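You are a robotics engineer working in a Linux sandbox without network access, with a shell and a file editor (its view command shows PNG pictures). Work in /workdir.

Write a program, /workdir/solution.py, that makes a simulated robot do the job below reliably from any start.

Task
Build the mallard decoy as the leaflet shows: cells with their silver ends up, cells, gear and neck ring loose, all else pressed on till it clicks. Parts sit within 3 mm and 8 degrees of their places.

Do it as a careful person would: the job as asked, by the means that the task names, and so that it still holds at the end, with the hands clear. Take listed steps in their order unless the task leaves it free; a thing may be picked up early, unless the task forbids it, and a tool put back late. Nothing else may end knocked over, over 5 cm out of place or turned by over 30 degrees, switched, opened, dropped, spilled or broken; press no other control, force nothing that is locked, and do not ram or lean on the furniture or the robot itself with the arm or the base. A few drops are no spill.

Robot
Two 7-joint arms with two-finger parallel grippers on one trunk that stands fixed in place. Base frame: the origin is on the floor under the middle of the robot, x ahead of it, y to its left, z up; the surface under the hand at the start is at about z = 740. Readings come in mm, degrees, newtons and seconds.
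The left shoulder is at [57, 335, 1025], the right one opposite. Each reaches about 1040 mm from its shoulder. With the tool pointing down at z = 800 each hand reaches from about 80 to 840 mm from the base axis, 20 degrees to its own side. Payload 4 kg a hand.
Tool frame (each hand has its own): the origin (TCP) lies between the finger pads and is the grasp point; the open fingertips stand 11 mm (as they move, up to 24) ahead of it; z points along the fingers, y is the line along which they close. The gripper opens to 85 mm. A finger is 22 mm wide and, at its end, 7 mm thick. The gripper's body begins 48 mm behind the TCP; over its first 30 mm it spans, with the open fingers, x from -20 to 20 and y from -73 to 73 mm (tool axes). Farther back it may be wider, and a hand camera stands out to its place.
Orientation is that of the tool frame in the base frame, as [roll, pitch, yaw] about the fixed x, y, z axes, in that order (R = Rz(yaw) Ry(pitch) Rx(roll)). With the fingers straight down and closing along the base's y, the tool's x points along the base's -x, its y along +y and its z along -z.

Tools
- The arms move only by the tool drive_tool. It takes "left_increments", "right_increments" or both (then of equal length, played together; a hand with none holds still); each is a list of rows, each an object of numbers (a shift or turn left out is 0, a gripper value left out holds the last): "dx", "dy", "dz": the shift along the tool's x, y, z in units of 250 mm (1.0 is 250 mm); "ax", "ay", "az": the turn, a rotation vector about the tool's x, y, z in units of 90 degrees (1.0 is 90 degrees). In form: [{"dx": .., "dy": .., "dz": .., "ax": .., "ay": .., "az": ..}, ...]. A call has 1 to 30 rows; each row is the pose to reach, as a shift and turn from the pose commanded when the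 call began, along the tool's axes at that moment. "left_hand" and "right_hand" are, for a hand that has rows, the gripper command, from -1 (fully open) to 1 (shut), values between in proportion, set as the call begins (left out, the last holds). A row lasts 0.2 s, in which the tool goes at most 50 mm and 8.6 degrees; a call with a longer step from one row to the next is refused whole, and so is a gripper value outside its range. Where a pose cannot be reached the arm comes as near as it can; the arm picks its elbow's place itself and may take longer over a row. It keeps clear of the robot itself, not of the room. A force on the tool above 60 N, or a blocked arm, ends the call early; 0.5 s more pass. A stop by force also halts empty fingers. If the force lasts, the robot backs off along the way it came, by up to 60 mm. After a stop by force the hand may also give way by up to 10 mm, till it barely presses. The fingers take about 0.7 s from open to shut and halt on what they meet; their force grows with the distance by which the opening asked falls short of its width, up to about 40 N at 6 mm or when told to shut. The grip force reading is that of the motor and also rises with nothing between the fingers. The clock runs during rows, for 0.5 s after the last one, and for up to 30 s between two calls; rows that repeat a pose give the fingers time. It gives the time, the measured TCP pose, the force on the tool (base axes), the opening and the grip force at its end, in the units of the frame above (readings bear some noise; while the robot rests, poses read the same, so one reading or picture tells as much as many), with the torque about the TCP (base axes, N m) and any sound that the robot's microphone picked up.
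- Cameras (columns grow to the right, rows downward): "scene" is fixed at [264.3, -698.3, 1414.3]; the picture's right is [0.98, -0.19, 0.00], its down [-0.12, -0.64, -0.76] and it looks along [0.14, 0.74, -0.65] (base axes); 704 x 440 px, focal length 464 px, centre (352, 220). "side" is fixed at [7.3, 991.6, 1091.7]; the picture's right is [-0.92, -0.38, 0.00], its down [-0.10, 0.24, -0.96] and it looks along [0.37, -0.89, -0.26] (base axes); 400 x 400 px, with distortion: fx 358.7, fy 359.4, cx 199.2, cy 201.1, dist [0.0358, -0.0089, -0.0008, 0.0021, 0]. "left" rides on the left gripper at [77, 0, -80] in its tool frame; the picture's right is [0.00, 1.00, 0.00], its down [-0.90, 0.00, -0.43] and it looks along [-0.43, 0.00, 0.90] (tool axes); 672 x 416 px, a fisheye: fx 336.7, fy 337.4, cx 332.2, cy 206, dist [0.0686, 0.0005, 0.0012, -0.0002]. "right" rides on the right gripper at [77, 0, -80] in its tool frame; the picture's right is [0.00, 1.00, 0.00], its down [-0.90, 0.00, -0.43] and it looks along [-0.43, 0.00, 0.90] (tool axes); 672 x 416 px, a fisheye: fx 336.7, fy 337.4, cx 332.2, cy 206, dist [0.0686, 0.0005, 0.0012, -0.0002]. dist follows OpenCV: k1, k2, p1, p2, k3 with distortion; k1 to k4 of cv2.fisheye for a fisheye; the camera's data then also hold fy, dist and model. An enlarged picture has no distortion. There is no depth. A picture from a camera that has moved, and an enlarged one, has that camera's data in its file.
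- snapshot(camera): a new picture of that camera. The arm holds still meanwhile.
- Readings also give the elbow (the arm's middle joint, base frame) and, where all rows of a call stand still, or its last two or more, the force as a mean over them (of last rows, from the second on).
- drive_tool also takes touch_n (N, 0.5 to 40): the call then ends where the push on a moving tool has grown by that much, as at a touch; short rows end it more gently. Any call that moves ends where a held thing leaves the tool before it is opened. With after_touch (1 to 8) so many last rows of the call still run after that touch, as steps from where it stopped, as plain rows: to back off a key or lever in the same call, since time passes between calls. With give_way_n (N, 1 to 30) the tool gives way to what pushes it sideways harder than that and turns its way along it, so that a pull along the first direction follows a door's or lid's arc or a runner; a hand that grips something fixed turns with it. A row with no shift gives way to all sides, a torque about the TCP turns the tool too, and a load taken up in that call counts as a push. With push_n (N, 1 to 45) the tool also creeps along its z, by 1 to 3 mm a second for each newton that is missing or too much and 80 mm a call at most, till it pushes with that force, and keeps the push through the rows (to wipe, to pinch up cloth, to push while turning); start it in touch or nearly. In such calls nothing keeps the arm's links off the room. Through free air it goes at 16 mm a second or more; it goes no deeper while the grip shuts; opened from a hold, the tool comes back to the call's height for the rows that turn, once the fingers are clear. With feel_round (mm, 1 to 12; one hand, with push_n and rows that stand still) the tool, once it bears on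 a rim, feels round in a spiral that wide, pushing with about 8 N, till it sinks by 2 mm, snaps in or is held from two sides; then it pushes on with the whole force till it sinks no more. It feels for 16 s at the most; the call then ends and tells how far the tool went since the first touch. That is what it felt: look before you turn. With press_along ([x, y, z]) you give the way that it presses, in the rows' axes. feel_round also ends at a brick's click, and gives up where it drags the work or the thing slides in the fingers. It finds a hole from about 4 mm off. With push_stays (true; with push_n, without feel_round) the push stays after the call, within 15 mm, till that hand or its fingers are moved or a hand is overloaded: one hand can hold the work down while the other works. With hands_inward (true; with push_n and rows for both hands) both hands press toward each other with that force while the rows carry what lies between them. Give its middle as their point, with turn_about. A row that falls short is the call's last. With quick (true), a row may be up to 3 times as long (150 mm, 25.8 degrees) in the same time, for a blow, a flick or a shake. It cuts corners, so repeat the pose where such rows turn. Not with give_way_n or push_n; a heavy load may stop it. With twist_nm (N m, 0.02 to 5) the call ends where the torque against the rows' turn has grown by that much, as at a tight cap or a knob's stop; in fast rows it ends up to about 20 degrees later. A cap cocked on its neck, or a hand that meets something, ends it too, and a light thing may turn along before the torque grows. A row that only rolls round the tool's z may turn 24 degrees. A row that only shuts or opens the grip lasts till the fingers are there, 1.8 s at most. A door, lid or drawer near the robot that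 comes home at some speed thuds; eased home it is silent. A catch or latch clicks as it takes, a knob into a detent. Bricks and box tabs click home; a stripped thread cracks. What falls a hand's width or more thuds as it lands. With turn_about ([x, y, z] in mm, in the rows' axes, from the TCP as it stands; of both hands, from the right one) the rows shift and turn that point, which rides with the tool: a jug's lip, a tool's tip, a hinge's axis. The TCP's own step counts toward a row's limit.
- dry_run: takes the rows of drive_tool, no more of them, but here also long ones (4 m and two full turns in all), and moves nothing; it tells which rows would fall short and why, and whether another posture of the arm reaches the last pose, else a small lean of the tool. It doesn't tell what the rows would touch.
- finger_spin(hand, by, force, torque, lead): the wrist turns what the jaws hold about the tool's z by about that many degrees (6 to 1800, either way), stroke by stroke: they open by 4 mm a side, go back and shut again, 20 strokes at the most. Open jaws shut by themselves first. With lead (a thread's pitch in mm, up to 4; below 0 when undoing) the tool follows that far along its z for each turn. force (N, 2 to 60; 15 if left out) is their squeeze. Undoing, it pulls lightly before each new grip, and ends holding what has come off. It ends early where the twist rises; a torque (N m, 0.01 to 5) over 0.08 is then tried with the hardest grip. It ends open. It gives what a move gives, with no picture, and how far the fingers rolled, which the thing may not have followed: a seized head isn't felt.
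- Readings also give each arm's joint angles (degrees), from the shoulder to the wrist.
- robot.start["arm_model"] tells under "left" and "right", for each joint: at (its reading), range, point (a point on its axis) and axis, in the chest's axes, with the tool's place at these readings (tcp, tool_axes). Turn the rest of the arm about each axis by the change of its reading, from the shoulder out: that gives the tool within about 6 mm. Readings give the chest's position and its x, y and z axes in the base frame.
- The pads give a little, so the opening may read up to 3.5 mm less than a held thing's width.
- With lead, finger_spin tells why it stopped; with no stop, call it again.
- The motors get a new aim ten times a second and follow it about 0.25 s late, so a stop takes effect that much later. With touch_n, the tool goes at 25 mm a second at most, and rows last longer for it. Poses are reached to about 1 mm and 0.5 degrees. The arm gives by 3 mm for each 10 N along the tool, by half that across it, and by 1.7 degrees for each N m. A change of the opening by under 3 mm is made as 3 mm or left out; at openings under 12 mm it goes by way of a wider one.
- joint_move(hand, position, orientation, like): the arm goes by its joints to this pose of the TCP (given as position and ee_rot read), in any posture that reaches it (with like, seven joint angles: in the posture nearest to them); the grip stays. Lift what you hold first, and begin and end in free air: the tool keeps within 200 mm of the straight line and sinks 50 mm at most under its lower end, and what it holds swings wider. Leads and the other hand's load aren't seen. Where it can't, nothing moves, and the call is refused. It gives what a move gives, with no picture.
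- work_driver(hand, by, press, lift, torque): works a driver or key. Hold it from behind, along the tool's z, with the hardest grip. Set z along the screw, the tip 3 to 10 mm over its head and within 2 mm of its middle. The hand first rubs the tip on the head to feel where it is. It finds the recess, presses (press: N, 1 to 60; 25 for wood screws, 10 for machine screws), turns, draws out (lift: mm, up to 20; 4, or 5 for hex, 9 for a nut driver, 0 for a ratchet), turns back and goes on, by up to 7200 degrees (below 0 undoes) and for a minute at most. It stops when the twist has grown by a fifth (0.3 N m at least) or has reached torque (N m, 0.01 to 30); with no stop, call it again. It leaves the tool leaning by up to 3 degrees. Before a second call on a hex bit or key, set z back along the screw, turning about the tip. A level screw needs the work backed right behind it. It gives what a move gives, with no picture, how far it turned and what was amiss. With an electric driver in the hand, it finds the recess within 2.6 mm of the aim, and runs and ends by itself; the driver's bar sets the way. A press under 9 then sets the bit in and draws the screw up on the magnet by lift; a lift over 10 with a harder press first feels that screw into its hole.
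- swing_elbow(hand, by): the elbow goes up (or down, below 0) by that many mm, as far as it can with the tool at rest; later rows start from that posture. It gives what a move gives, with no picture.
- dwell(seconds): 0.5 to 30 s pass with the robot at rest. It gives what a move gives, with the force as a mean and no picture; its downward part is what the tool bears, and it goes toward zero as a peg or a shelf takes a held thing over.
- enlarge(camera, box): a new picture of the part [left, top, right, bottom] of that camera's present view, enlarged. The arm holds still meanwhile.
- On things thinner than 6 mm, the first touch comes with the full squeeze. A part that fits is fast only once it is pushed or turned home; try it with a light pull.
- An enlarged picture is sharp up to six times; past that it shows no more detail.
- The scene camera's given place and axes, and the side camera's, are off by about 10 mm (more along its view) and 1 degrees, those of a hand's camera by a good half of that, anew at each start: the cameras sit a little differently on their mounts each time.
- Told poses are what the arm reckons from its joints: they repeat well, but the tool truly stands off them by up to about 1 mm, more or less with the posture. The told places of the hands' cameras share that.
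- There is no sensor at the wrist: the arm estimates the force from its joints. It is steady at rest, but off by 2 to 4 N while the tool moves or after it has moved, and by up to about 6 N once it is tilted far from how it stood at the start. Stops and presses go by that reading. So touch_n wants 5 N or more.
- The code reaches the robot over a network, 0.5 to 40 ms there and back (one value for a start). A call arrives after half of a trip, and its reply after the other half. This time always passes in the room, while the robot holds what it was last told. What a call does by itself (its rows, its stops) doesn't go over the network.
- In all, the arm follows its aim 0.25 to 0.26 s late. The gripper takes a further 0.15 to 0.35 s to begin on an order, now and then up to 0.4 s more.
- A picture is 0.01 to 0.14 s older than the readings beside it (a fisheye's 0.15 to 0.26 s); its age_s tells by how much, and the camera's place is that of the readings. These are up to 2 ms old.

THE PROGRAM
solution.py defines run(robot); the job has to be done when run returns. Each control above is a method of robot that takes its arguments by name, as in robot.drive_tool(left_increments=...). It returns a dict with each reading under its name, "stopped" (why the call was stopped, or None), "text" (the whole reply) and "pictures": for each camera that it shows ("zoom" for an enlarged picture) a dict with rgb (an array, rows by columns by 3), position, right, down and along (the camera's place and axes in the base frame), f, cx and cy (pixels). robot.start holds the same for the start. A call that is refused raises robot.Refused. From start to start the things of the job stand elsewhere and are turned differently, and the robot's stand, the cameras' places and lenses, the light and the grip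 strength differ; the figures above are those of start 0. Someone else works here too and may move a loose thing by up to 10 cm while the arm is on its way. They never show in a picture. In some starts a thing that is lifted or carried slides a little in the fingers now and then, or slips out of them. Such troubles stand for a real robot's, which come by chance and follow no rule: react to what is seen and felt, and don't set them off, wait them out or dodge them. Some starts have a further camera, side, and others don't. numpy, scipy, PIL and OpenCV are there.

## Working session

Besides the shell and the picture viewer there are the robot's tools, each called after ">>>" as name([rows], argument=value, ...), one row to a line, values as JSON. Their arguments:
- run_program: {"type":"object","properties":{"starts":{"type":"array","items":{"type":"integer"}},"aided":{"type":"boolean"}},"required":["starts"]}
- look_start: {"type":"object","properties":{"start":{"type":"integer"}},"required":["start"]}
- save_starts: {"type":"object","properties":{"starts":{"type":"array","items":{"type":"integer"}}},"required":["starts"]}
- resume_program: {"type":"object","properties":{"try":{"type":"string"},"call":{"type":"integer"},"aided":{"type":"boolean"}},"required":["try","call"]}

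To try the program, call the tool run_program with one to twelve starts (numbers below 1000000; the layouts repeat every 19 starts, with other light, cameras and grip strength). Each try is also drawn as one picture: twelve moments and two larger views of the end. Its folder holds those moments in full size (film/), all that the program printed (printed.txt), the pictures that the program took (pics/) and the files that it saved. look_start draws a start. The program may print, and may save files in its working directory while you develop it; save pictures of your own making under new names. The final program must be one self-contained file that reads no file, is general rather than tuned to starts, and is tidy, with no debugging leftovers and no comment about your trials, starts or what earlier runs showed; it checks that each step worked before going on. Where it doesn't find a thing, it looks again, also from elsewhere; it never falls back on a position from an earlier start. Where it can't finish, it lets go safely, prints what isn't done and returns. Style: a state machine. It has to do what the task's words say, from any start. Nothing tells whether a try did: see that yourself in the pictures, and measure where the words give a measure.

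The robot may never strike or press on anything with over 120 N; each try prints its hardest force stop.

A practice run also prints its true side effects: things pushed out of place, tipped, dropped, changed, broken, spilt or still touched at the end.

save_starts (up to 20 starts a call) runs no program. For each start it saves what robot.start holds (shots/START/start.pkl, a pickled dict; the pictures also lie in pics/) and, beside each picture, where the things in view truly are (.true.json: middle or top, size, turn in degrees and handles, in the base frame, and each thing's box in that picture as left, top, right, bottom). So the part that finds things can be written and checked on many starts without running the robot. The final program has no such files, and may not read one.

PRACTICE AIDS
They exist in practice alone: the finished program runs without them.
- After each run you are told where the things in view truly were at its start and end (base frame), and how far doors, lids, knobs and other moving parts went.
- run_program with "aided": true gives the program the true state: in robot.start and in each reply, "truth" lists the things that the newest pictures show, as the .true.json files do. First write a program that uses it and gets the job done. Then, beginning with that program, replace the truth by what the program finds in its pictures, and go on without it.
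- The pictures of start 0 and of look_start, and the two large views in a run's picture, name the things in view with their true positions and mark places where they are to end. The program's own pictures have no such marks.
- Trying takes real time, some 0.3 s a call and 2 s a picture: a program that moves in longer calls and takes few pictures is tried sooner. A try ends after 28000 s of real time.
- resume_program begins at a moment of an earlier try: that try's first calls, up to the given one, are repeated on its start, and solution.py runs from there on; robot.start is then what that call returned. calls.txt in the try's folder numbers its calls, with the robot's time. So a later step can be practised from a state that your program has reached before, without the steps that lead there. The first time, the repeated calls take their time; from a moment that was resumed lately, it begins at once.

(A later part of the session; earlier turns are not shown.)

View /workdir/view/a.png

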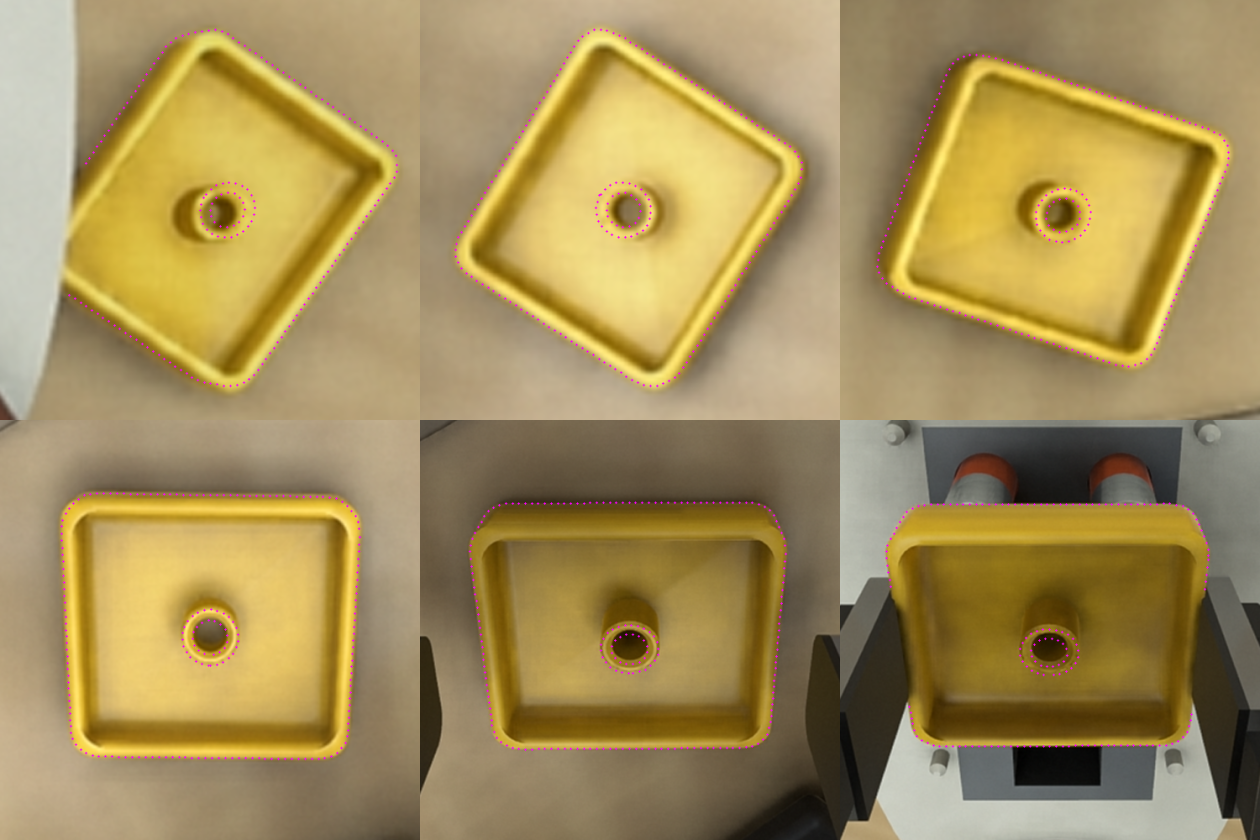

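```bash
cd /workdir && wc -l src/*.py && cat src/35_parts.py
```

```text
    92 src/10_math.py
    94 src/20_kin.py
   127 src/30_shapes.py
    44 src/32_hand.py
   258 src/35_parts.py
   308 src/40_vision.py
   286 src/45_scene.py
   202 src/50_arm.py
   183 src/60_planner.py
   390 src/70_job.py
  1984 total
# ----------------------------------------------------------------------------
# The kit, measured in each part's own frame: z is up and x is forward once it is fitted
# ----------------------------------------------------------------------------

DECK = 85.0
CELL_HOLES = [(x, y) for x in (-46.0, -20.0) for y in (-16.0, 16.0)]
LID_POST, MOTOR_HOLE, RECEIVER_SLOT = (-33.0, 0.0), (16.0, 0.0), (49.0, 0.0)
TAIL_PEG, NECK_POST = (-119.0, 0.0), (110.0, 0.0)
WING_PEGS = {1: (-4.0, 77.0), -1: (-4.0, -77.0)}
SOCKET = oblong(5.4, 5.4, 0)


def hull_body():
    solids = [egg(135, 62, 50, (0, 0, DECK), -90, 0, 48, 2.3), brick(84.6, 54.6, 0, 10, edge=2.5),
              egg(27.5, 41.2, 30.5, (*NECK_POST, 81), -46, 40), rod(7, 100, 125, NECK_POST, 1.2),
              rod(3, DECK, 110, LID_POST, 1.2), peg(5, DECK, 96, TAIL_PEG, 1.5)]
    solids += [rod(2.6, DECK, 92, (x, y), 1.2) for x in (-60, 44) for y in (-35, 35)]
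    for at in WING_PEGS.values():
        solids += [peg(5, 81, 93, at, 1.5), brick(12, 12, 69, 81, at, 2)]
    lines = [oval(135, 62, DECK, sides=48, power=2.3), oblong(62, 30, DECK, (2, 0)),
             circle(13.4, DECK, MOTOR_HOLE), oblong(8.4, 13.4, DECK, RECEIVER_SLOT)]
    return Body(solids, lines + [circle(7.6, DECK, at) for at in CELL_HOLES])


def back_body():
    dome = np.vstack([oval(89 * math.cos(t) ** 0.816, 56.2 * math.cos(t) ** 0.816, 53.2 * math.sin(t) ** 0.816,
                           sides=40, power=2.3) for t in np.radians(np.linspace(0, 88, 12))])
    handle = slab([(-33.4, 44), (33.4, 44), (20.6, 70.6), (-20.6, 70.6)], 12, 2.2)
    return Body([dome, apply(turn(X, 90), handle)])


def head_body():
    bill = apply(shift(44.9, 0, 32.1) @ turn(Y, 13.1), brick(19.1, 10, -3.4, 3.4, edge=2.5, corner=7.3))
    bump = apply(shift(35.4, 0, 37.9) @ turn(Y, 24.8), egg(16, 8.85, 6.55, (0, 0, 0), sides=12))
    eyes = [egg(3.3, 3.3, 3.3, (14, y, 48), sides=12) for y in (-17, 17)]
    return Body([rod(18, 0, 32), egg(30, 21.5, 25, (3, 0, 39.1)), bill, bump, *eyes], [circle(8.6, 0)])


def tail_body():
    wedge = slab([(-13.9, 1.4), (-13.9, 18.4), (-34.2, 22.7), (-29.8, 13.5), (-24.4, 1.4)], 34, 1.4)
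    fan = slab([(x, side * y) for x, y in ((12, 17.1), (0, 19.4), (-15, 2)) for side in (1, -1)], 3.3, 1.2)
    return Body([brick(13.6, 17, 0, 19.8, edge=1.4), apply(turn(X, 90), wedge),
                 apply(shift(-44.5, 0, 23) @ turn(Y, 17.6), fan)], [SOCKET])


def wing_body(side):
    corners = [(-13.8, 12.8), (-35, 31.1), (-34.7, 90.1), (-18.3, 136.3), (-14.9, 137.7), (16.5, 109.4),
               (28.5, 49.7), (13.4, 12.7)]
    solids = [brick(12, 12, 0, 20.3, edge=1.5), slab(corners, 3, 1) + [0, 0, 1.6]]
    stripes = [oblong(half, 26.1, 3.2, (-19.9, 58)) for half in (7.9, 11.1)]
    return Body([s * [1, side, 1] for s in solids], [SOCKET, *(s * [1, side, 1] for s in stripes)])


@dataclass(eq=False)
class Grip:
    """The tool's pose in a part's frame, the width between the pads, and the opening to come and go with."""

    tool: np.ndarray
    width: int
    opening: int
    cost: float = 0.0


def pinches(across, width, shapes, cost=0.0, centre=(0.0, 0.0, 0.0), ways=(1,), spare=9):
    """Grips that close along `across`, each with the camera on either side.

    A shape is (tilt, low, far): the tool's tilt from the part's z, the height of the fingertips'
    lower corner, and how far their upper corner passes the part's axis.
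    """
    grips = []
    for way in ways:
        for tilt, low, far in shapes:
            corner = shift(*centre) @ frame(way * across, -Z) @ shift(-far, 0, -low - PAD_WIDTH * math.sin(math.radians(tilt)))
            tool = corner @ turn(Y, -tilt) @ shift(PAD_WIDTH / 2, 0, -fingertip(width))
            grips += [Grip(tool @ turn(Z, roll), width, width + spare, cost) for roll in (0, 180)]
    return grips


def watchable(grips):
    """The grips, dearer where the camera looks along a slender part and can't tell how it leans."""
    slants = [angle_between((grip.tool @ CAMERA_MOUNT)[:3, 3], Z) for grip in grips]
    return [replace(grip, cost=grip.cost + np.clip(26.0 - slant, 0.0, 12.0) / 7.0) for grip, slant in zip(grips, slants)]


def from_above(low):
    return [(0, low, 11.0), (15, low, 13.5), (30, low, 14.5), (45, low, 13.0)]


def from_the_side(far):
    """Shapes for a part that may lie, with the fingertips that far past its axis."""
    return [(30, 20, far), (45, 18, far), (60, 14, far), (90, 9, far), (120, 12, far - 11)]


def resting(body, rotation):
    """The body's pose when it rests on the origin, turned that way."""
    points = apply(rotation, body.points)
    return shift(*-apply(rotation, body.centre)[:2], -points[:, 2].min()) @ rotation


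@dataclass(eq=False)
class Kind:
    """What is known of a kind of thing before any picture is taken."""

    name: str
    body: Body
    keys: tuple = ()      # patches that give it away: (colour, point, least and most area)
    core: tuple = None    # a colour and a point at which it shows from all sides, if not the first key's
    turns: int = 1        # into how many equal steps a turn about its z falls
    lying: tuple = ()     # rotations in which it may rest, besides upright
    waist: float = None   # the middle of its length, if it looks nearly the same end for end
    token: tuple = None   # a colour, and points just under its surface, that tell the ends apart if its edges don't
    grips: tuple = ()
    play: float = 5.0     # how much less deep than that a grip still holds
    flanks: tuple = ()    # where else it can be pinched: (direction, width, point)
    seats: tuple = ()     # where it belongs, in the hull's frame
    entry: float = 0.0    # how far above its seat it first meets the hull
    early: float = 0.0    # how far above its seat it may be let go
    drop: float = 0.0     # how far above the table it may be let go
    crown: tuple = None   # where a fingertip may press it home
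    clicks: bool = False

    @cached_property
    def rests(self):
        return [resting(self.body, rotation) for rotation in (np.eye(4), *self.lying)]

    @cached_property
    def symmetries(self):
        return np.array([turn(Z, 360.0 * i / self.turns) for i in range(self.turns)])

    @cached_property
    def end_for_end(self):
        return shift(z=self.waist) @ turn(X, 180) @ shift(z=-self.waist)

    @cached_property
    def attitudes(self):
        """Rotations, evenly spread over all that look different."""
        angles = np.arange(0.0, 360.0, ATTITUDE_PITCH)
        spins = {tilt: max(1, round(len(angles) * math.sin(math.radians(tilt)) / self.turns)) for tilt in angles[angles <= 180]}
        return [turn(Z, yaw) @ turn(Y, tilt) @ turn(Z, 360.0 * i / count / self.turns)
                for tilt, count in spins.items() for i in range(count) for yaw in angles]

    @cached_property
    def cramped_grips(self):
        """Grips for when something stands close by."""
        return [Grip(grip.tool @ shift(z=-back), grip.width, grip.width + 5, grip.cost + 1.0 + back / self.play)
                for grip in self.grips for back in (0.0, self.play)]

    @cached_property
    def odd_grips(self):
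        """Grips from all round, for when it has tumbled."""
        grips = [Grip(shift(*point) @ frame(across, np.roll(across, 1)) @ turn(Y, tilt) @ turn(Z, roll)
                      @ shift(x, 0, past - fingertip(width)), width, round(width) + 10, 3.0 + abs(x) / 10 - past / 7)
                 for across, width, point in self.flanks for tilt in range(0, 360, 15) for roll in (0, 180)
                 for x in (-10, 0, 10) for past in (-12, -5, -1, 3, 7)]
        return [grip for grip in grips if self.takes(grip)]

    def takes(self, grip):
        """Whether both pads meet it, and nothing else of the hand does."""
        points = apply(inverse(grip.tool), self.body.skin)
        pinched = points[(np.abs(points[:, 0]) < 8.0) & (points[:, 2] < fingertip(grip.width) - 3.0), 1]
        return (min(pinched.max(initial=0.0), -pinched.min(initial=0.0)) > grip.width / 2 - 0.3
                and hand_body(grip.opening).distance(points[::5]).min() > 2.0)

    def level(self, place):
        """The nearest pose in which it rests on the table."""
        rest = max((r @ s for r in self.rests for s in self.symmetries), key=lambda r: r[2, :3] @ place[2, :3])
        flat = place @ inverse(rest)
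        return shift(*flat[:2, 3], TABLE_Z) @ turn(Z, heading(flat[:, 0])) @ rest

    def askew(self, place):
        """Whether it is a part, and doesn't lie on the table in one of its rests."""
        distance, angle = gap(place, self.level(place))
        return bool(self.seats) and (distance > 3.0 or angle > 5.0)


ROUND = 24
ATTITUDE_PITCH = 22.5
ON_SIDE = turn(Y, 90)
BOTH_WAYS = (1, -1)
HEAD_ON_CHEEK = np.array([0.0, 0.0, 0.0, 83.8, 8.2, -7.85])

HULL = Kind(
    "hull", hull_body(), [("chestnut", (*NECK_POST, 101), 900, 7000), ("white", (0, 0, DECK), 6000, 30000)],
    grips=[grip for side, at in WING_PEGS.items()
           for grip in pinches(X, 24, [(0, 70, 9), (15, 70, 9.5), (30, 69, 9)], centre=(*at, 0), ways=(side,))]
    + pinches(Y, 10, from_above(87)[:3], 1.0, (*TAIL_PEG, 0), BOTH_WAYS)
    + pinches(Y, 14, from_above(103)[:3], 3.0, (*NECK_POST, 0), BOTH_WAYS))
BLOCK = Kind(
    "drilled block", Body([brick(75, 20, 0, 22)], [circle(8, 22, (x, 0)) for x in (-54, -18, 18, 54)]),
    [("pale", (0, 0, 22), 1500, 7500)], turns=2)
TIN = Kind(
    "tin", Body([rod(33, 0, 60, top=1.5)]),
    [("green", (0, 0, 60), 2500, 8000), ("chestnut", (0, 0, 60), 2500, 8000)], turns=ROUND)
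LEAFLET = Kind("leaflet", Body([], bulk=[np.vstack([box((0, 193), (-210, 210), (0,)), box((152,), (-210, 210), (265,))])]))

CELL = Kind(
    "cell", Body([rod(7, 0, 48), rod(2.55, 48, 50, top=0.3)], [circle(7.02, 34.2), circle(7, 48)]),
    [("orange", (0, 0, 17), 25, 800)], turns=ROUND, lying=[ON_SIDE],
    waist=24.0, token=("orange", np.vstack([circle(6.7, z) for z in range(3, 12, 2)])),
    grips=watchable(pinches(Y, 14, from_above(36)[:3]) + pinches(Y, 14, from_the_side(5), 0.5)), play=2.0,
    flanks=[(Y, 14, (0, 0, 24))],
    seats=[shift(x, y, 61) for x, y in CELL_HOLES], entry=24, early=17, crown=(0, 0, 50))
LID = Kind(
    "cell lid", Body([brick(24.5, 27.5, 0, 13, edge=2, corner=5.4)], [circle(5.3, 0), circle(3.3, 0)]),
    [("yellow", (0, 0, 13), 1000, 4500)], turns=2, lying=[ON_SIDE, turn(X, 90), turn(X, 180)], waist=6.5,
    grips=pinches(X, 49, from_above(2.5)) + pinches(Y, 55, from_above(2.5)),
    flanks=[(X, 49, (0, 0, 6.5)), (Y, 55, (0, 0, 6.5))],
    seats=[shift(*LID_POST, 103)], entry=7, crown=(0, 0, 13), clicks=True)
MOTOR = Kind(
    "motor", Body([rod(13, 0, 37.8, top=0.25, bottom=1.5), rod(3, 37.8, 50, top=1)], [circle(13, 1.5), circle(13, 37.5)]),
    [("steel", (0, 0, 25), 60, 1600)], turns=ROUND, lying=[ON_SIDE],
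    waist=18.9, token=("steel", np.vstack([circle(2.7, z) for z in range(40, 49)])),
    grips=watchable(pinches(Y, 26, [(0, 26, 11), (15, 26, 11), *from_the_side(11)])), play=7.0,
    flanks=[(Y, 26, (0, 0, 19))],
    seats=[shift(*MOTOR_HOLE, 61)], entry=24, early=14, crown=(0, 0, 50), clicks=True)
RECEIVER = Kind(
    "receiver", Body([brick(8, 13, 0, 39.8, edge=1.2), egg(3, 3, 3, (0, 0, 38.4), sides=12)]),
    [("blue", (0, 0, 24), 150, 2200)], turns=2, lying=[ON_SIDE, turn(X, 90)],
    waist=19.9, token=("steel", egg(2.7, 2.7, 2.7, (0, 0, 38.4), 36, sides=20)),
    grips=watchable(pinches(Y, 26, from_above(27)[:2] + from_the_side(6))
                    + pinches(X, 16, from_above(27)[:2] + from_the_side(11))),
    flanks=[(X, 16, (0, 0, 20)), (Y, 26, (0, 0, 20))],
    seats=[shift(*RECEIVER_SLOT, 61)], entry=24, early=14, crown=(0, 0, 41.4), clicks=True)
GEAR = Kind(
    "gear", Body([rod(16.1, 0, 9)], [circle(4.35, 9)], roughness=0.45),
    [("red", (0, 0, 9), 300, 1500)], turns=ROUND,
    grips=pinches(Y, 33, from_above(2)[:3]), play=2.5, flanks=[(Y, 32.2, (0, 0, 4.5))],
    seats=[shift(*MOTOR_HOLE, 99)], entry=12, early=6)
BACK = Kind(
    "back", back_body(), [("black", (0, 0, 68), 300, 2500)], ("taupe", (40, 0, 20)), turns=2,
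    grips=pinches(Y, 12, from_above(55), spare=14), seats=[shift(-8, 0, DECK)], entry=7, crown=(0, 0, 72.8), clicks=True)
RING = Kind(
    "neck ring", Body([rod(18.5, 0, 9, top=0.4, bottom=0.4)], [circle(8.55, 9), circle(18.1, 9)]),
    [("white", (0, 0, 9), 300, 1400)], ("steel", (13, 0, 4.5)), turns=ROUND,
    grips=pinches(Y, 37, from_above(2)[:3]), play=2.5, flanks=[(Y, 37, (0, 0, 4.5))],
    seats=[shift(*NECK_POST, 101)], entry=24, early=8)
TAIL = Kind(
    "tail", tail_body(), [("black", (-9, 0, 19), 700, 3500)], ("black", (-5, 0, 10)), lying=[ON_SIDE],
    grips=pinches(Y, 34, from_above(5), ways=BOTH_WAYS), flanks=[(Y, 34, (0, 0, 10)), (Z, 19.8, (0, 0, 9.9))],
    seats=[shift(*TAIL_PEG, DECK)], entry=11, crown=(0, 0, 19.8), clicks=True)
HEAD = Kind(
    "head", head_body(), [("green", (2, 0, 34), 1200, 4500)],
    lying=[from_step(HEAD_ON_CHEEK), from_step(HEAD_ON_CHEEK * [1, 1, 1, -1, 1, -1])],
    grips=pinches(Y, 43, [(0, 28, 11), (15, 26, 12), (30, 24, 13)], centre=(3, 0, 0), ways=BOTH_WAYS)
    + pinches(X, 36, [(60, -7.5, 6), (90, -5.5, 8), (110, -6, 2)], ways=BOTH_WAYS, spare=28), play=3.0,
    flanks=[(Y, 43, (3, 0, 39)), (X, 36, (0, 0, 8)), (Y, 36, (0, 0, 8))],
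    seats=[shift(*NECK_POST, 110)], entry=15, drop=9, crown=(3, 0, 64), clicks=True)
LEFT_WING, RIGHT_WING = (Kind(
    f"{name} wing", wing_body(side), [("violet", (-19.9, side * 56, 3), 250, 1300)], ("taupe", (8, side * 60, 1.6)),
    lying=[turn(X, side * 90)],
    grips=pinches(X, 24, from_above(5), ways=BOTH_WAYS) + pinches(Y, 24, from_above(5), 0.5, ways=BOTH_WAYS),
    flanks=[(X, 24, (0, 0, 11)), (X, 65.2, (-3.2, side * 50, 1.6))],
    seats=[shift(*WING_PEGS[side], 81)], entry=12, crown=(0, 0, 20.3), clicks=True)
    for name, side in (("left", 1), ("right", -1)))

STEPS = ([CELL] * 4, [LID], [MOTOR, RECEIVER], [GEAR], [BACK], [RING], [TAIL, HEAD], [LEFT_WING, RIGHT_WING])
```

```bash
cd /workdir && cat src/45_scene.py
```

```text
# ----------------------------------------------------------------------------
# What stands where
# ----------------------------------------------------------------------------


class Terrain:
    """The heights of what stands on the table, as maps that widen it by several margins."""

    CELL = 2.0
    CORNER = np.array([0.0, -900.0])
    SHAPE = np.array([650, 900])
    MARGINS = (2, 4, 8, 14, 30)

    def __init__(self, bodies, floor=0.0):
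        heights = np.full(self.SHAPE, floor, np.float32)
        for body, place in bodies:
            points = apply(place, body.skin)
            np.maximum.at(heights, self.cells(points), (points[:, 2] - TABLE_Z).astype(np.float32))
        self.maps = {}
        for margin in self.MARGINS:
            side = 2 * round(margin / self.CELL) + 1
            shape = cv2.MORPH_RECT if side == 3 else cv2.MORPH_ELLIPSE
            self.maps[margin] = cv2.dilate(heights, cv2.getStructuringElement(shape, (side, side)))

    def cells(self, points):
        cells = np.clip(((points[..., :2] - self.CORNER) / self.CELL).astype(int), 0, self.SHAPE - 1)
        return cells[..., 0], cells[..., 1]

    def headroom(self, points, margin):
        """How far the lowest of the points (last axis but one) stays above the widened things."""
        return (points[..., 2] - TABLE_Z - self.maps[margin][self.cells(points)]).min(-1)

    def lets_pass(self, points, way):
        """Whether the points get into the open on that way, and nowhere closer to anything than they are."""
        passing = points + np.r_[0.0, np.linspace(0.2, 1.0, 12)][:, None, None] * way
        clashes = (self.headroom(passing[:, :, None], 14) < -1.0).sum(1)
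        return clashes[-1] == 0 and clashes[1:].max() <= 0.8 * clashes[0]

    def elbow_room(self, points):
        """How far each point on the table is from the nearest thing."""
        free = cv2.distanceTransform((self.maps[2] == 0).astype(np.uint8), cv2.DIST_L2, 5)
        return free[self.cells(points)] * self.CELL


@dataclass(eq=False)
class Thing:
    kind: Kind
    place: np.ndarray = None    # where it was last seen
    seen: bool = False          # whether it is taken to be there still
    on_hull: np.ndarray = None  # its pose in the hull's frame while it rides on the hull
    in_hand: np.ndarray = None  # its pose in the tool's frame while it is held
    seat: np.ndarray = None     # the seat in which it has been fitted
    conviction: float = 0.3     # how much speaks for the way round that it is taken to lie
    attempts: int = 0

    @property
    def middle(self):
        return apply(self.place, self.kind.body.centre)

    @property
    def on_table(self):
        return self.on_hull is None and self.in_hand is None

    def overlaps(self, body, place):
        """Whether it is known to stand where a body would be."""
        if not self.seen or self.in_hand is not None:
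            return False
        own, points = self.kind.body, apply(inverse(self.place) @ place, np.vstack([body.skin[::5], body.centre]))
        near = points[np.linalg.norm(points - own.centre, axis=1) < own.radius]
        return own.distance(near).min(initial=0.0) < -2.0


class Scene:
    # How far a pose may be off along and about each axis before a picture is taken.
    ON_TABLE = (4.0, 4.0, 1.0, 0.1, 0.1, 5.0)
    ASKEW = (3.0, 3.0, 2.0, 4.0, 4.0, 4.0)
    CLOSE_UP = (1.5, 1.5, 0.6, 0.15, 0.15, 0.7)
    IN_HAND = (0.5, 0.25, 0.3, 0.15, 0.2, 0.15)
    SLID = (2.0, 0.4, 1.2, 0.6, 3.0, 0.6)
    IN_SEAT = (0.4, 0.4, 2.0, 0.5, 0.5, 3.0)
    FOUND, KEPT = 0.52, 0.42

    def __init__(self):
        self.hull, self.leaflet = Thing(HULL), Thing(LEAFLET)
        self.parts = [Thing(kind) for step in STEPS for kind in step]
        self.others = [Thing(BLOCK), Thing(TIN), Thing(TIN)]
        self.things = [self.hull, self.leaflet, *self.parts, *self.others]
        self.laden_hull = HULL.body
        self.borders = None

    def body(self, kind):
        return self.laden_hull if kind is HULL else kind.body

    @property
    def riders(self):
        return [part for part in self.parts if part.on_hull is not None]

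    def terrain(self, *without):
        """What stands on the table; until it is staked out, the tallest thing may stand anywhere."""
        return Terrain([(t.kind.body, t.place) for t in self.things if t.place is not None and t.in_hand is None and t not in without],
                       LEAFLET.body.points[:, 2].max() if self.borders is None else 0.0)

    def put(self, thing, place):
        """Notes where a thing stands on the table."""
        thing.place, thing.seen = place, True
        for rider in self.riders:
            rider.place = self.hull.place @ rider.on_hull

    def board(self, part, on_hull):
        """Notes where a part rides on the hull, or with None that it doesn't."""
        part.on_hull = on_hull
        if on_hull is not None:
            part.place, part.seen = self.hull.place @ on_hull, True
        self.laden_hull = HULL.body.carrying([(t.kind.body, t.on_hull) for t in self.riders])

    def screen(self, view, without=None):
        """The view, with the other things that are known as its blockers."""
        riders_apart = self.hull.seen and without is not self.hull
        view.blockers[1:] = [(t.kind.body, t.place if t.in_hand is None else view.tool @ t.in_hand) for t in self.things
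                             if t.seen and t is not without and (t.on_hull is None or riders_apart)]
        return view

    def candidates(self, view, kind, slack):
        """Fits of a kind in its rests, on the patches of its key colours."""
        for colour, point, least, most in kind.keys:
            pixels, areas = view.patches(colour)
            for rest in kind.rests:
                key = apply(rest, point)
                spots = view.onto_level(pixels, TABLE_Z + key[2])
                sizes = areas / view.scale(spots) ** 2
                likely = (sizes > least) & (sizes < most) & (np.abs(spots[:, :2] - [650, 0]) < [500, 780]).all(1)
                reach = slack + 5.0 + 0.25 * math.sqrt(most)
                yaw = 180.0 / kind.turns if abs(rest[2, 2]) > 0.99 else 180.0
                for spot in spots[likely]:
                    yield hunt(view, self.body(kind), shift(*(spot - key)) @ rest, shift(*spot), (reach, reach, 0, 0, 0, yaw),
                               np.add(self.ON_TABLE, [0, 0, slack, 0, 0, 0]))

    def strays(self, views, kind, around):
        """Fits of a part in any pose, also on top of something, where its colour shows in all views of a place."""
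        (colour, core), radius = kind.core or kind.keys[0][:2], kind.body.radius
        points = around + 90.0 * Z + lattice((220.0, 220.0, 88.0), radius / 7.0)
        points = points[self.terrain().headroom(points[:, None], 30) < 1.5 * radius]
        for view in views:
            alike = view.blockers[:1] + [(body, place) for body, place in view.blockers if body in (kind.body, LEAFLET.body)]
            side = round(9.0 * view.scale(around))
            points = points[view.sample(cv2.blur(view.mask(colour, alike), (side, side)), points) > 50]
        tiles = np.floor(points[:, :2] / (3.0 * radius)) @ [1000, 1]
        names, counts = np.unique(tiles, return_counts=True)
        for name in names[np.argsort(-counts)[:8]]:
            yield tumble(views, kind.body, [a @ shift(*np.negative(core)) for a in kind.attitudes], points[tiles == name], self.ASKEW)

    def settle(self, view, kind, place, reach=3.0):
        """The fit near a pose in which a thing has come to rest."""
        place, spread = (place, self.ASKEW) if kind.askew(place) else (kind.level(place), self.ON_TABLE)
        return refine([view], self.body(kind), place, shift(*apply(place, kind.body.centre)), spread, reach)

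    def detect(self, views, kind, slack=0.0, around=None):
        """Finds the missing things of a kind where the views together speak most for them; around a point, in any pose."""
        missing = [t for t in self.things if t.kind is kind and not t.seen and t.on_table]
        found = []
        for view in [self.screen(view) for view in views if missing]:
            for fit in self.candidates(view, kind, slack):
                if fit.support > self.FOUND:
                    fits = [fit] + [self.settle(v, kind, kind.level(fit.place), 4.0) for v in views if v is not view]
                    if fit.telling or sum(f.share for f in fits) > 0.7:
                        found.append((sum(f.evidence for f in fits), fit.place, self.things))
        if missing and kind.seats and around is not None and len(views) > 1:
            alike = [t for t in self.parts if t.kind is kind]
            found += [(fit.evidence, fit.place, alike) for fit in self.strays(views, kind, around) if fit.support > self.FOUND]
        for evidence, place, rivals in sorted(found, key=lambda f: -f[0]):
            if missing and evidence > 0.0 and not any(t.overlaps(kind.body, place) for t in rivals):
                thing = min(missing, key=lambda t: 1e3 if t.place is None else gap(t.place, place)[0])
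                missing.remove(thing)
                self.put(thing, place)
                thing.conviction = Thing.conviction
                for view in views:
                    self.tell_ends(self.screen(view, thing), thing)

    def credit(self, view, kind, place):
        """How much a view speaks for the way round that a part lies in a pose."""
        if kind.token is None:
            return refine([view], kind.body, place, place, self.IN_HAND, 1.0).evidence / 20.0
        colour, marks = kind.token
        eye, points = apply(inverse(place), view.camera[:3, 3]), apply(place, marks)
        points = points[view.frames(points) & ~view.hidden(points) & ~kind.body.hides(eye, marks + 1.2 * unit(eye - marks))]
        share = view.sample(view.mask(colour, ()), points).sum() / 255.0 / max(len(points), 1)
        return min(10.0 * share - 1.0, 1.0) * len(np.unique(view.project(points).round(), axis=0)) / 60.0

    def tell_ends(self, view, thing):
        """Turns a thing end for end in the mind where the views so far speak for that."""
        kind = thing.kind
        if kind.waist is None:
            return
        thing.conviction += self.credit(view, kind, thing.place) - self.credit(view, kind, thing.place @ kind.end_for_end)
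        if thing.conviction < 0.0:
            thing.conviction, thing.place = -thing.conviction, thing.place @ kind.end_for_end
            if thing.on_hull is not None:
                self.board(thing, thing.on_hull @ kind.end_for_end)

    def follow(self, view, thing):
        """Refits a thing on the table; tells whether the view shows it. One that should show but doesn't goes missing."""
        fit = self.settle(self.screen(view, thing), thing.kind, thing.place)
        if fit.telling and fit.support > self.KEPT:
            self.put(thing, fit.place)
            self.tell_ends(view, thing)
        elif fit.telling:
            thing.seen = False
            if not thing.kind.askew(thing.place):
                self.detect([view], thing.kind)
        return fit.telling and thing.seen

    def update(self, view, without=None):
        """Follows the things on the table whose middles a view frames."""
        for thing in self.things:
            if thing.seen and thing.on_table and thing not in (self.leaflet, without) and view.frames(thing.middle):
                self.follow(view, thing)

    def follow_hull(self, view, point):
        """Refits the hull with the picture's own measure round a point on it; tells whether it is still there."""
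        fit = refine([self.screen(view, self.hull)], self.laden_hull, self.hull.place, shift(*point), self.CLOSE_UP, 2.5, 1500)
        if fit.support > self.KEPT:
            self.put(self.hull, fit.place)
        return fit.support > self.KEPT or fit.length < 60.0

    def follow_load(self, view, part, jolted=False):
        """Refits a part in the hand; that it has slid is believed only where it fits clearly better so."""
        body, guess = part.kind.body, view.tool @ part.in_hand
        fit = refine([self.screen(view, part)], body, guess, view.tool, self.IN_HAND, 0.8, 700)
        for slid in (refine([view], body, guess, view.tool, self.SLID, 1.5, 700),
                     hunt(view, body, guess, view.tool, (8, 0, 12, 0, 24, 0), self.SLID, keep=4)):
            if slid.evidence > fit.evidence + (0.05 if jolted else 0.09) * fit.length:
                fit = slid
        if fit.support > self.KEPT:
            part.in_hand = inverse(view.tool) @ fit.place
        return fit.support > self.KEPT

    def follow_rider(self, view, part):
        """Refits a part in or over its seat; tells whether the view shows it there."""
        self.screen(view, part)
        half = part.kind.entry / 2
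        guess = self.hull.place @ part.on_hull
        guess[2, 3] += part.kind.seats[0][2, 3] + half - part.on_hull[2, 3]
        fit = hunt(view, part.kind.body, guess, guess, (0, 0, half + 3.0, 0, 0, 8.0 * (part.kind.turns < ROUND)), self.IN_SEAT)
        fit = refine([view], part.kind.body, fit.place, fit.place, self.IN_SEAT, 1.0, 700)
        if fit.support > self.KEPT:
            self.board(part, inverse(self.hull.place) @ fit.place)
            self.tell_ends(view, part)
        return fit.support > self.KEPT

    def find_leaflet(self, views):
        """Sets the leaflet where white lies within its sheet and wood round it."""
        across, up = (g.ravel() for g in np.meshgrid(np.linspace(-204, 204, 13), [0.02, 0.06, 0.3, 0.6, 0.95]))
        inside = np.column_stack([152 * up, across, 265 * up])
        outside = np.vstack([[(-7, y, 0) for y in np.linspace(-204, 204, 13)],
                             [(152 * u, y, 265 * u) for u in (0.0, 0.1, 0.6, 0.9) for y in (-218, 218)]])
        points, within = np.vstack([inside, outside]), np.arange(len(inside) + len(outside)) < len(inside)
        masks = [[cv2.blur(self.screen(v, self.leaflet).mask(colour), (5, 5)) / 255.0 for colour in ("white", "wood")]
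                 for v in views]
        best = np.array([750.0, 0.0, 0.0])
        for span in ((260, 360, 14), (24, 36, 4), (5, 7, 1)):
            grid = best + np.stack(np.meshgrid(*(np.linspace(-s, s, n) for s, n in zip(span, (21, 21, 7)))), -1).reshape(-1, 3)
            places = np.array([shift(x, y, TABLE_Z) @ turn(Z, yaw) for x, y, yaw in grid])
            merit = 0.0
            for view, (white, wood) in zip(views, masks):
                merit = (merit + view.sample(white, apply(places, points)) @ np.where(within, 0.5, -1.0)
                         + view.sample(wood, apply(places, points)) @ np.where(within, -3.0, 0.5))
            best = grid[merit.argmax()]
        if merit.max() > 15.0:
            self.put(self.leaflet, places[merit.argmax()])

    def stake_out(self):
        """Takes the ground between the things that stand on the table for table."""
        self.borders = ConvexHull([t.middle[:2] for t in self.things if t.seen]).equations

    def overstep(self, points):
        """How far each point lies outside of the ground that is known to be table."""
        return (points[..., :2] @ self.borders[:, :2].T + self.borders[:, 2]).max(-1)

    def free_spots(self, terrain, radius):
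        """The freest point in each square of the table before the robot, if that much is free round it."""
        squares = np.array([(x, y) for x in (260.0, 390.0, 520.0) for y in np.arange(-390.0, 390.0, 130.0)])
        points = squares[:, None] + np.stack(np.meshgrid(*[np.arange(0.0, 130.0, 10.0)] * 2), -1).reshape(-1, 2)
        room = terrain.elbow_room(points) * (self.overstep(points) < 0.0)
        return points[np.arange(len(points)), room.argmax(1)][room.max(1) > radius]
```

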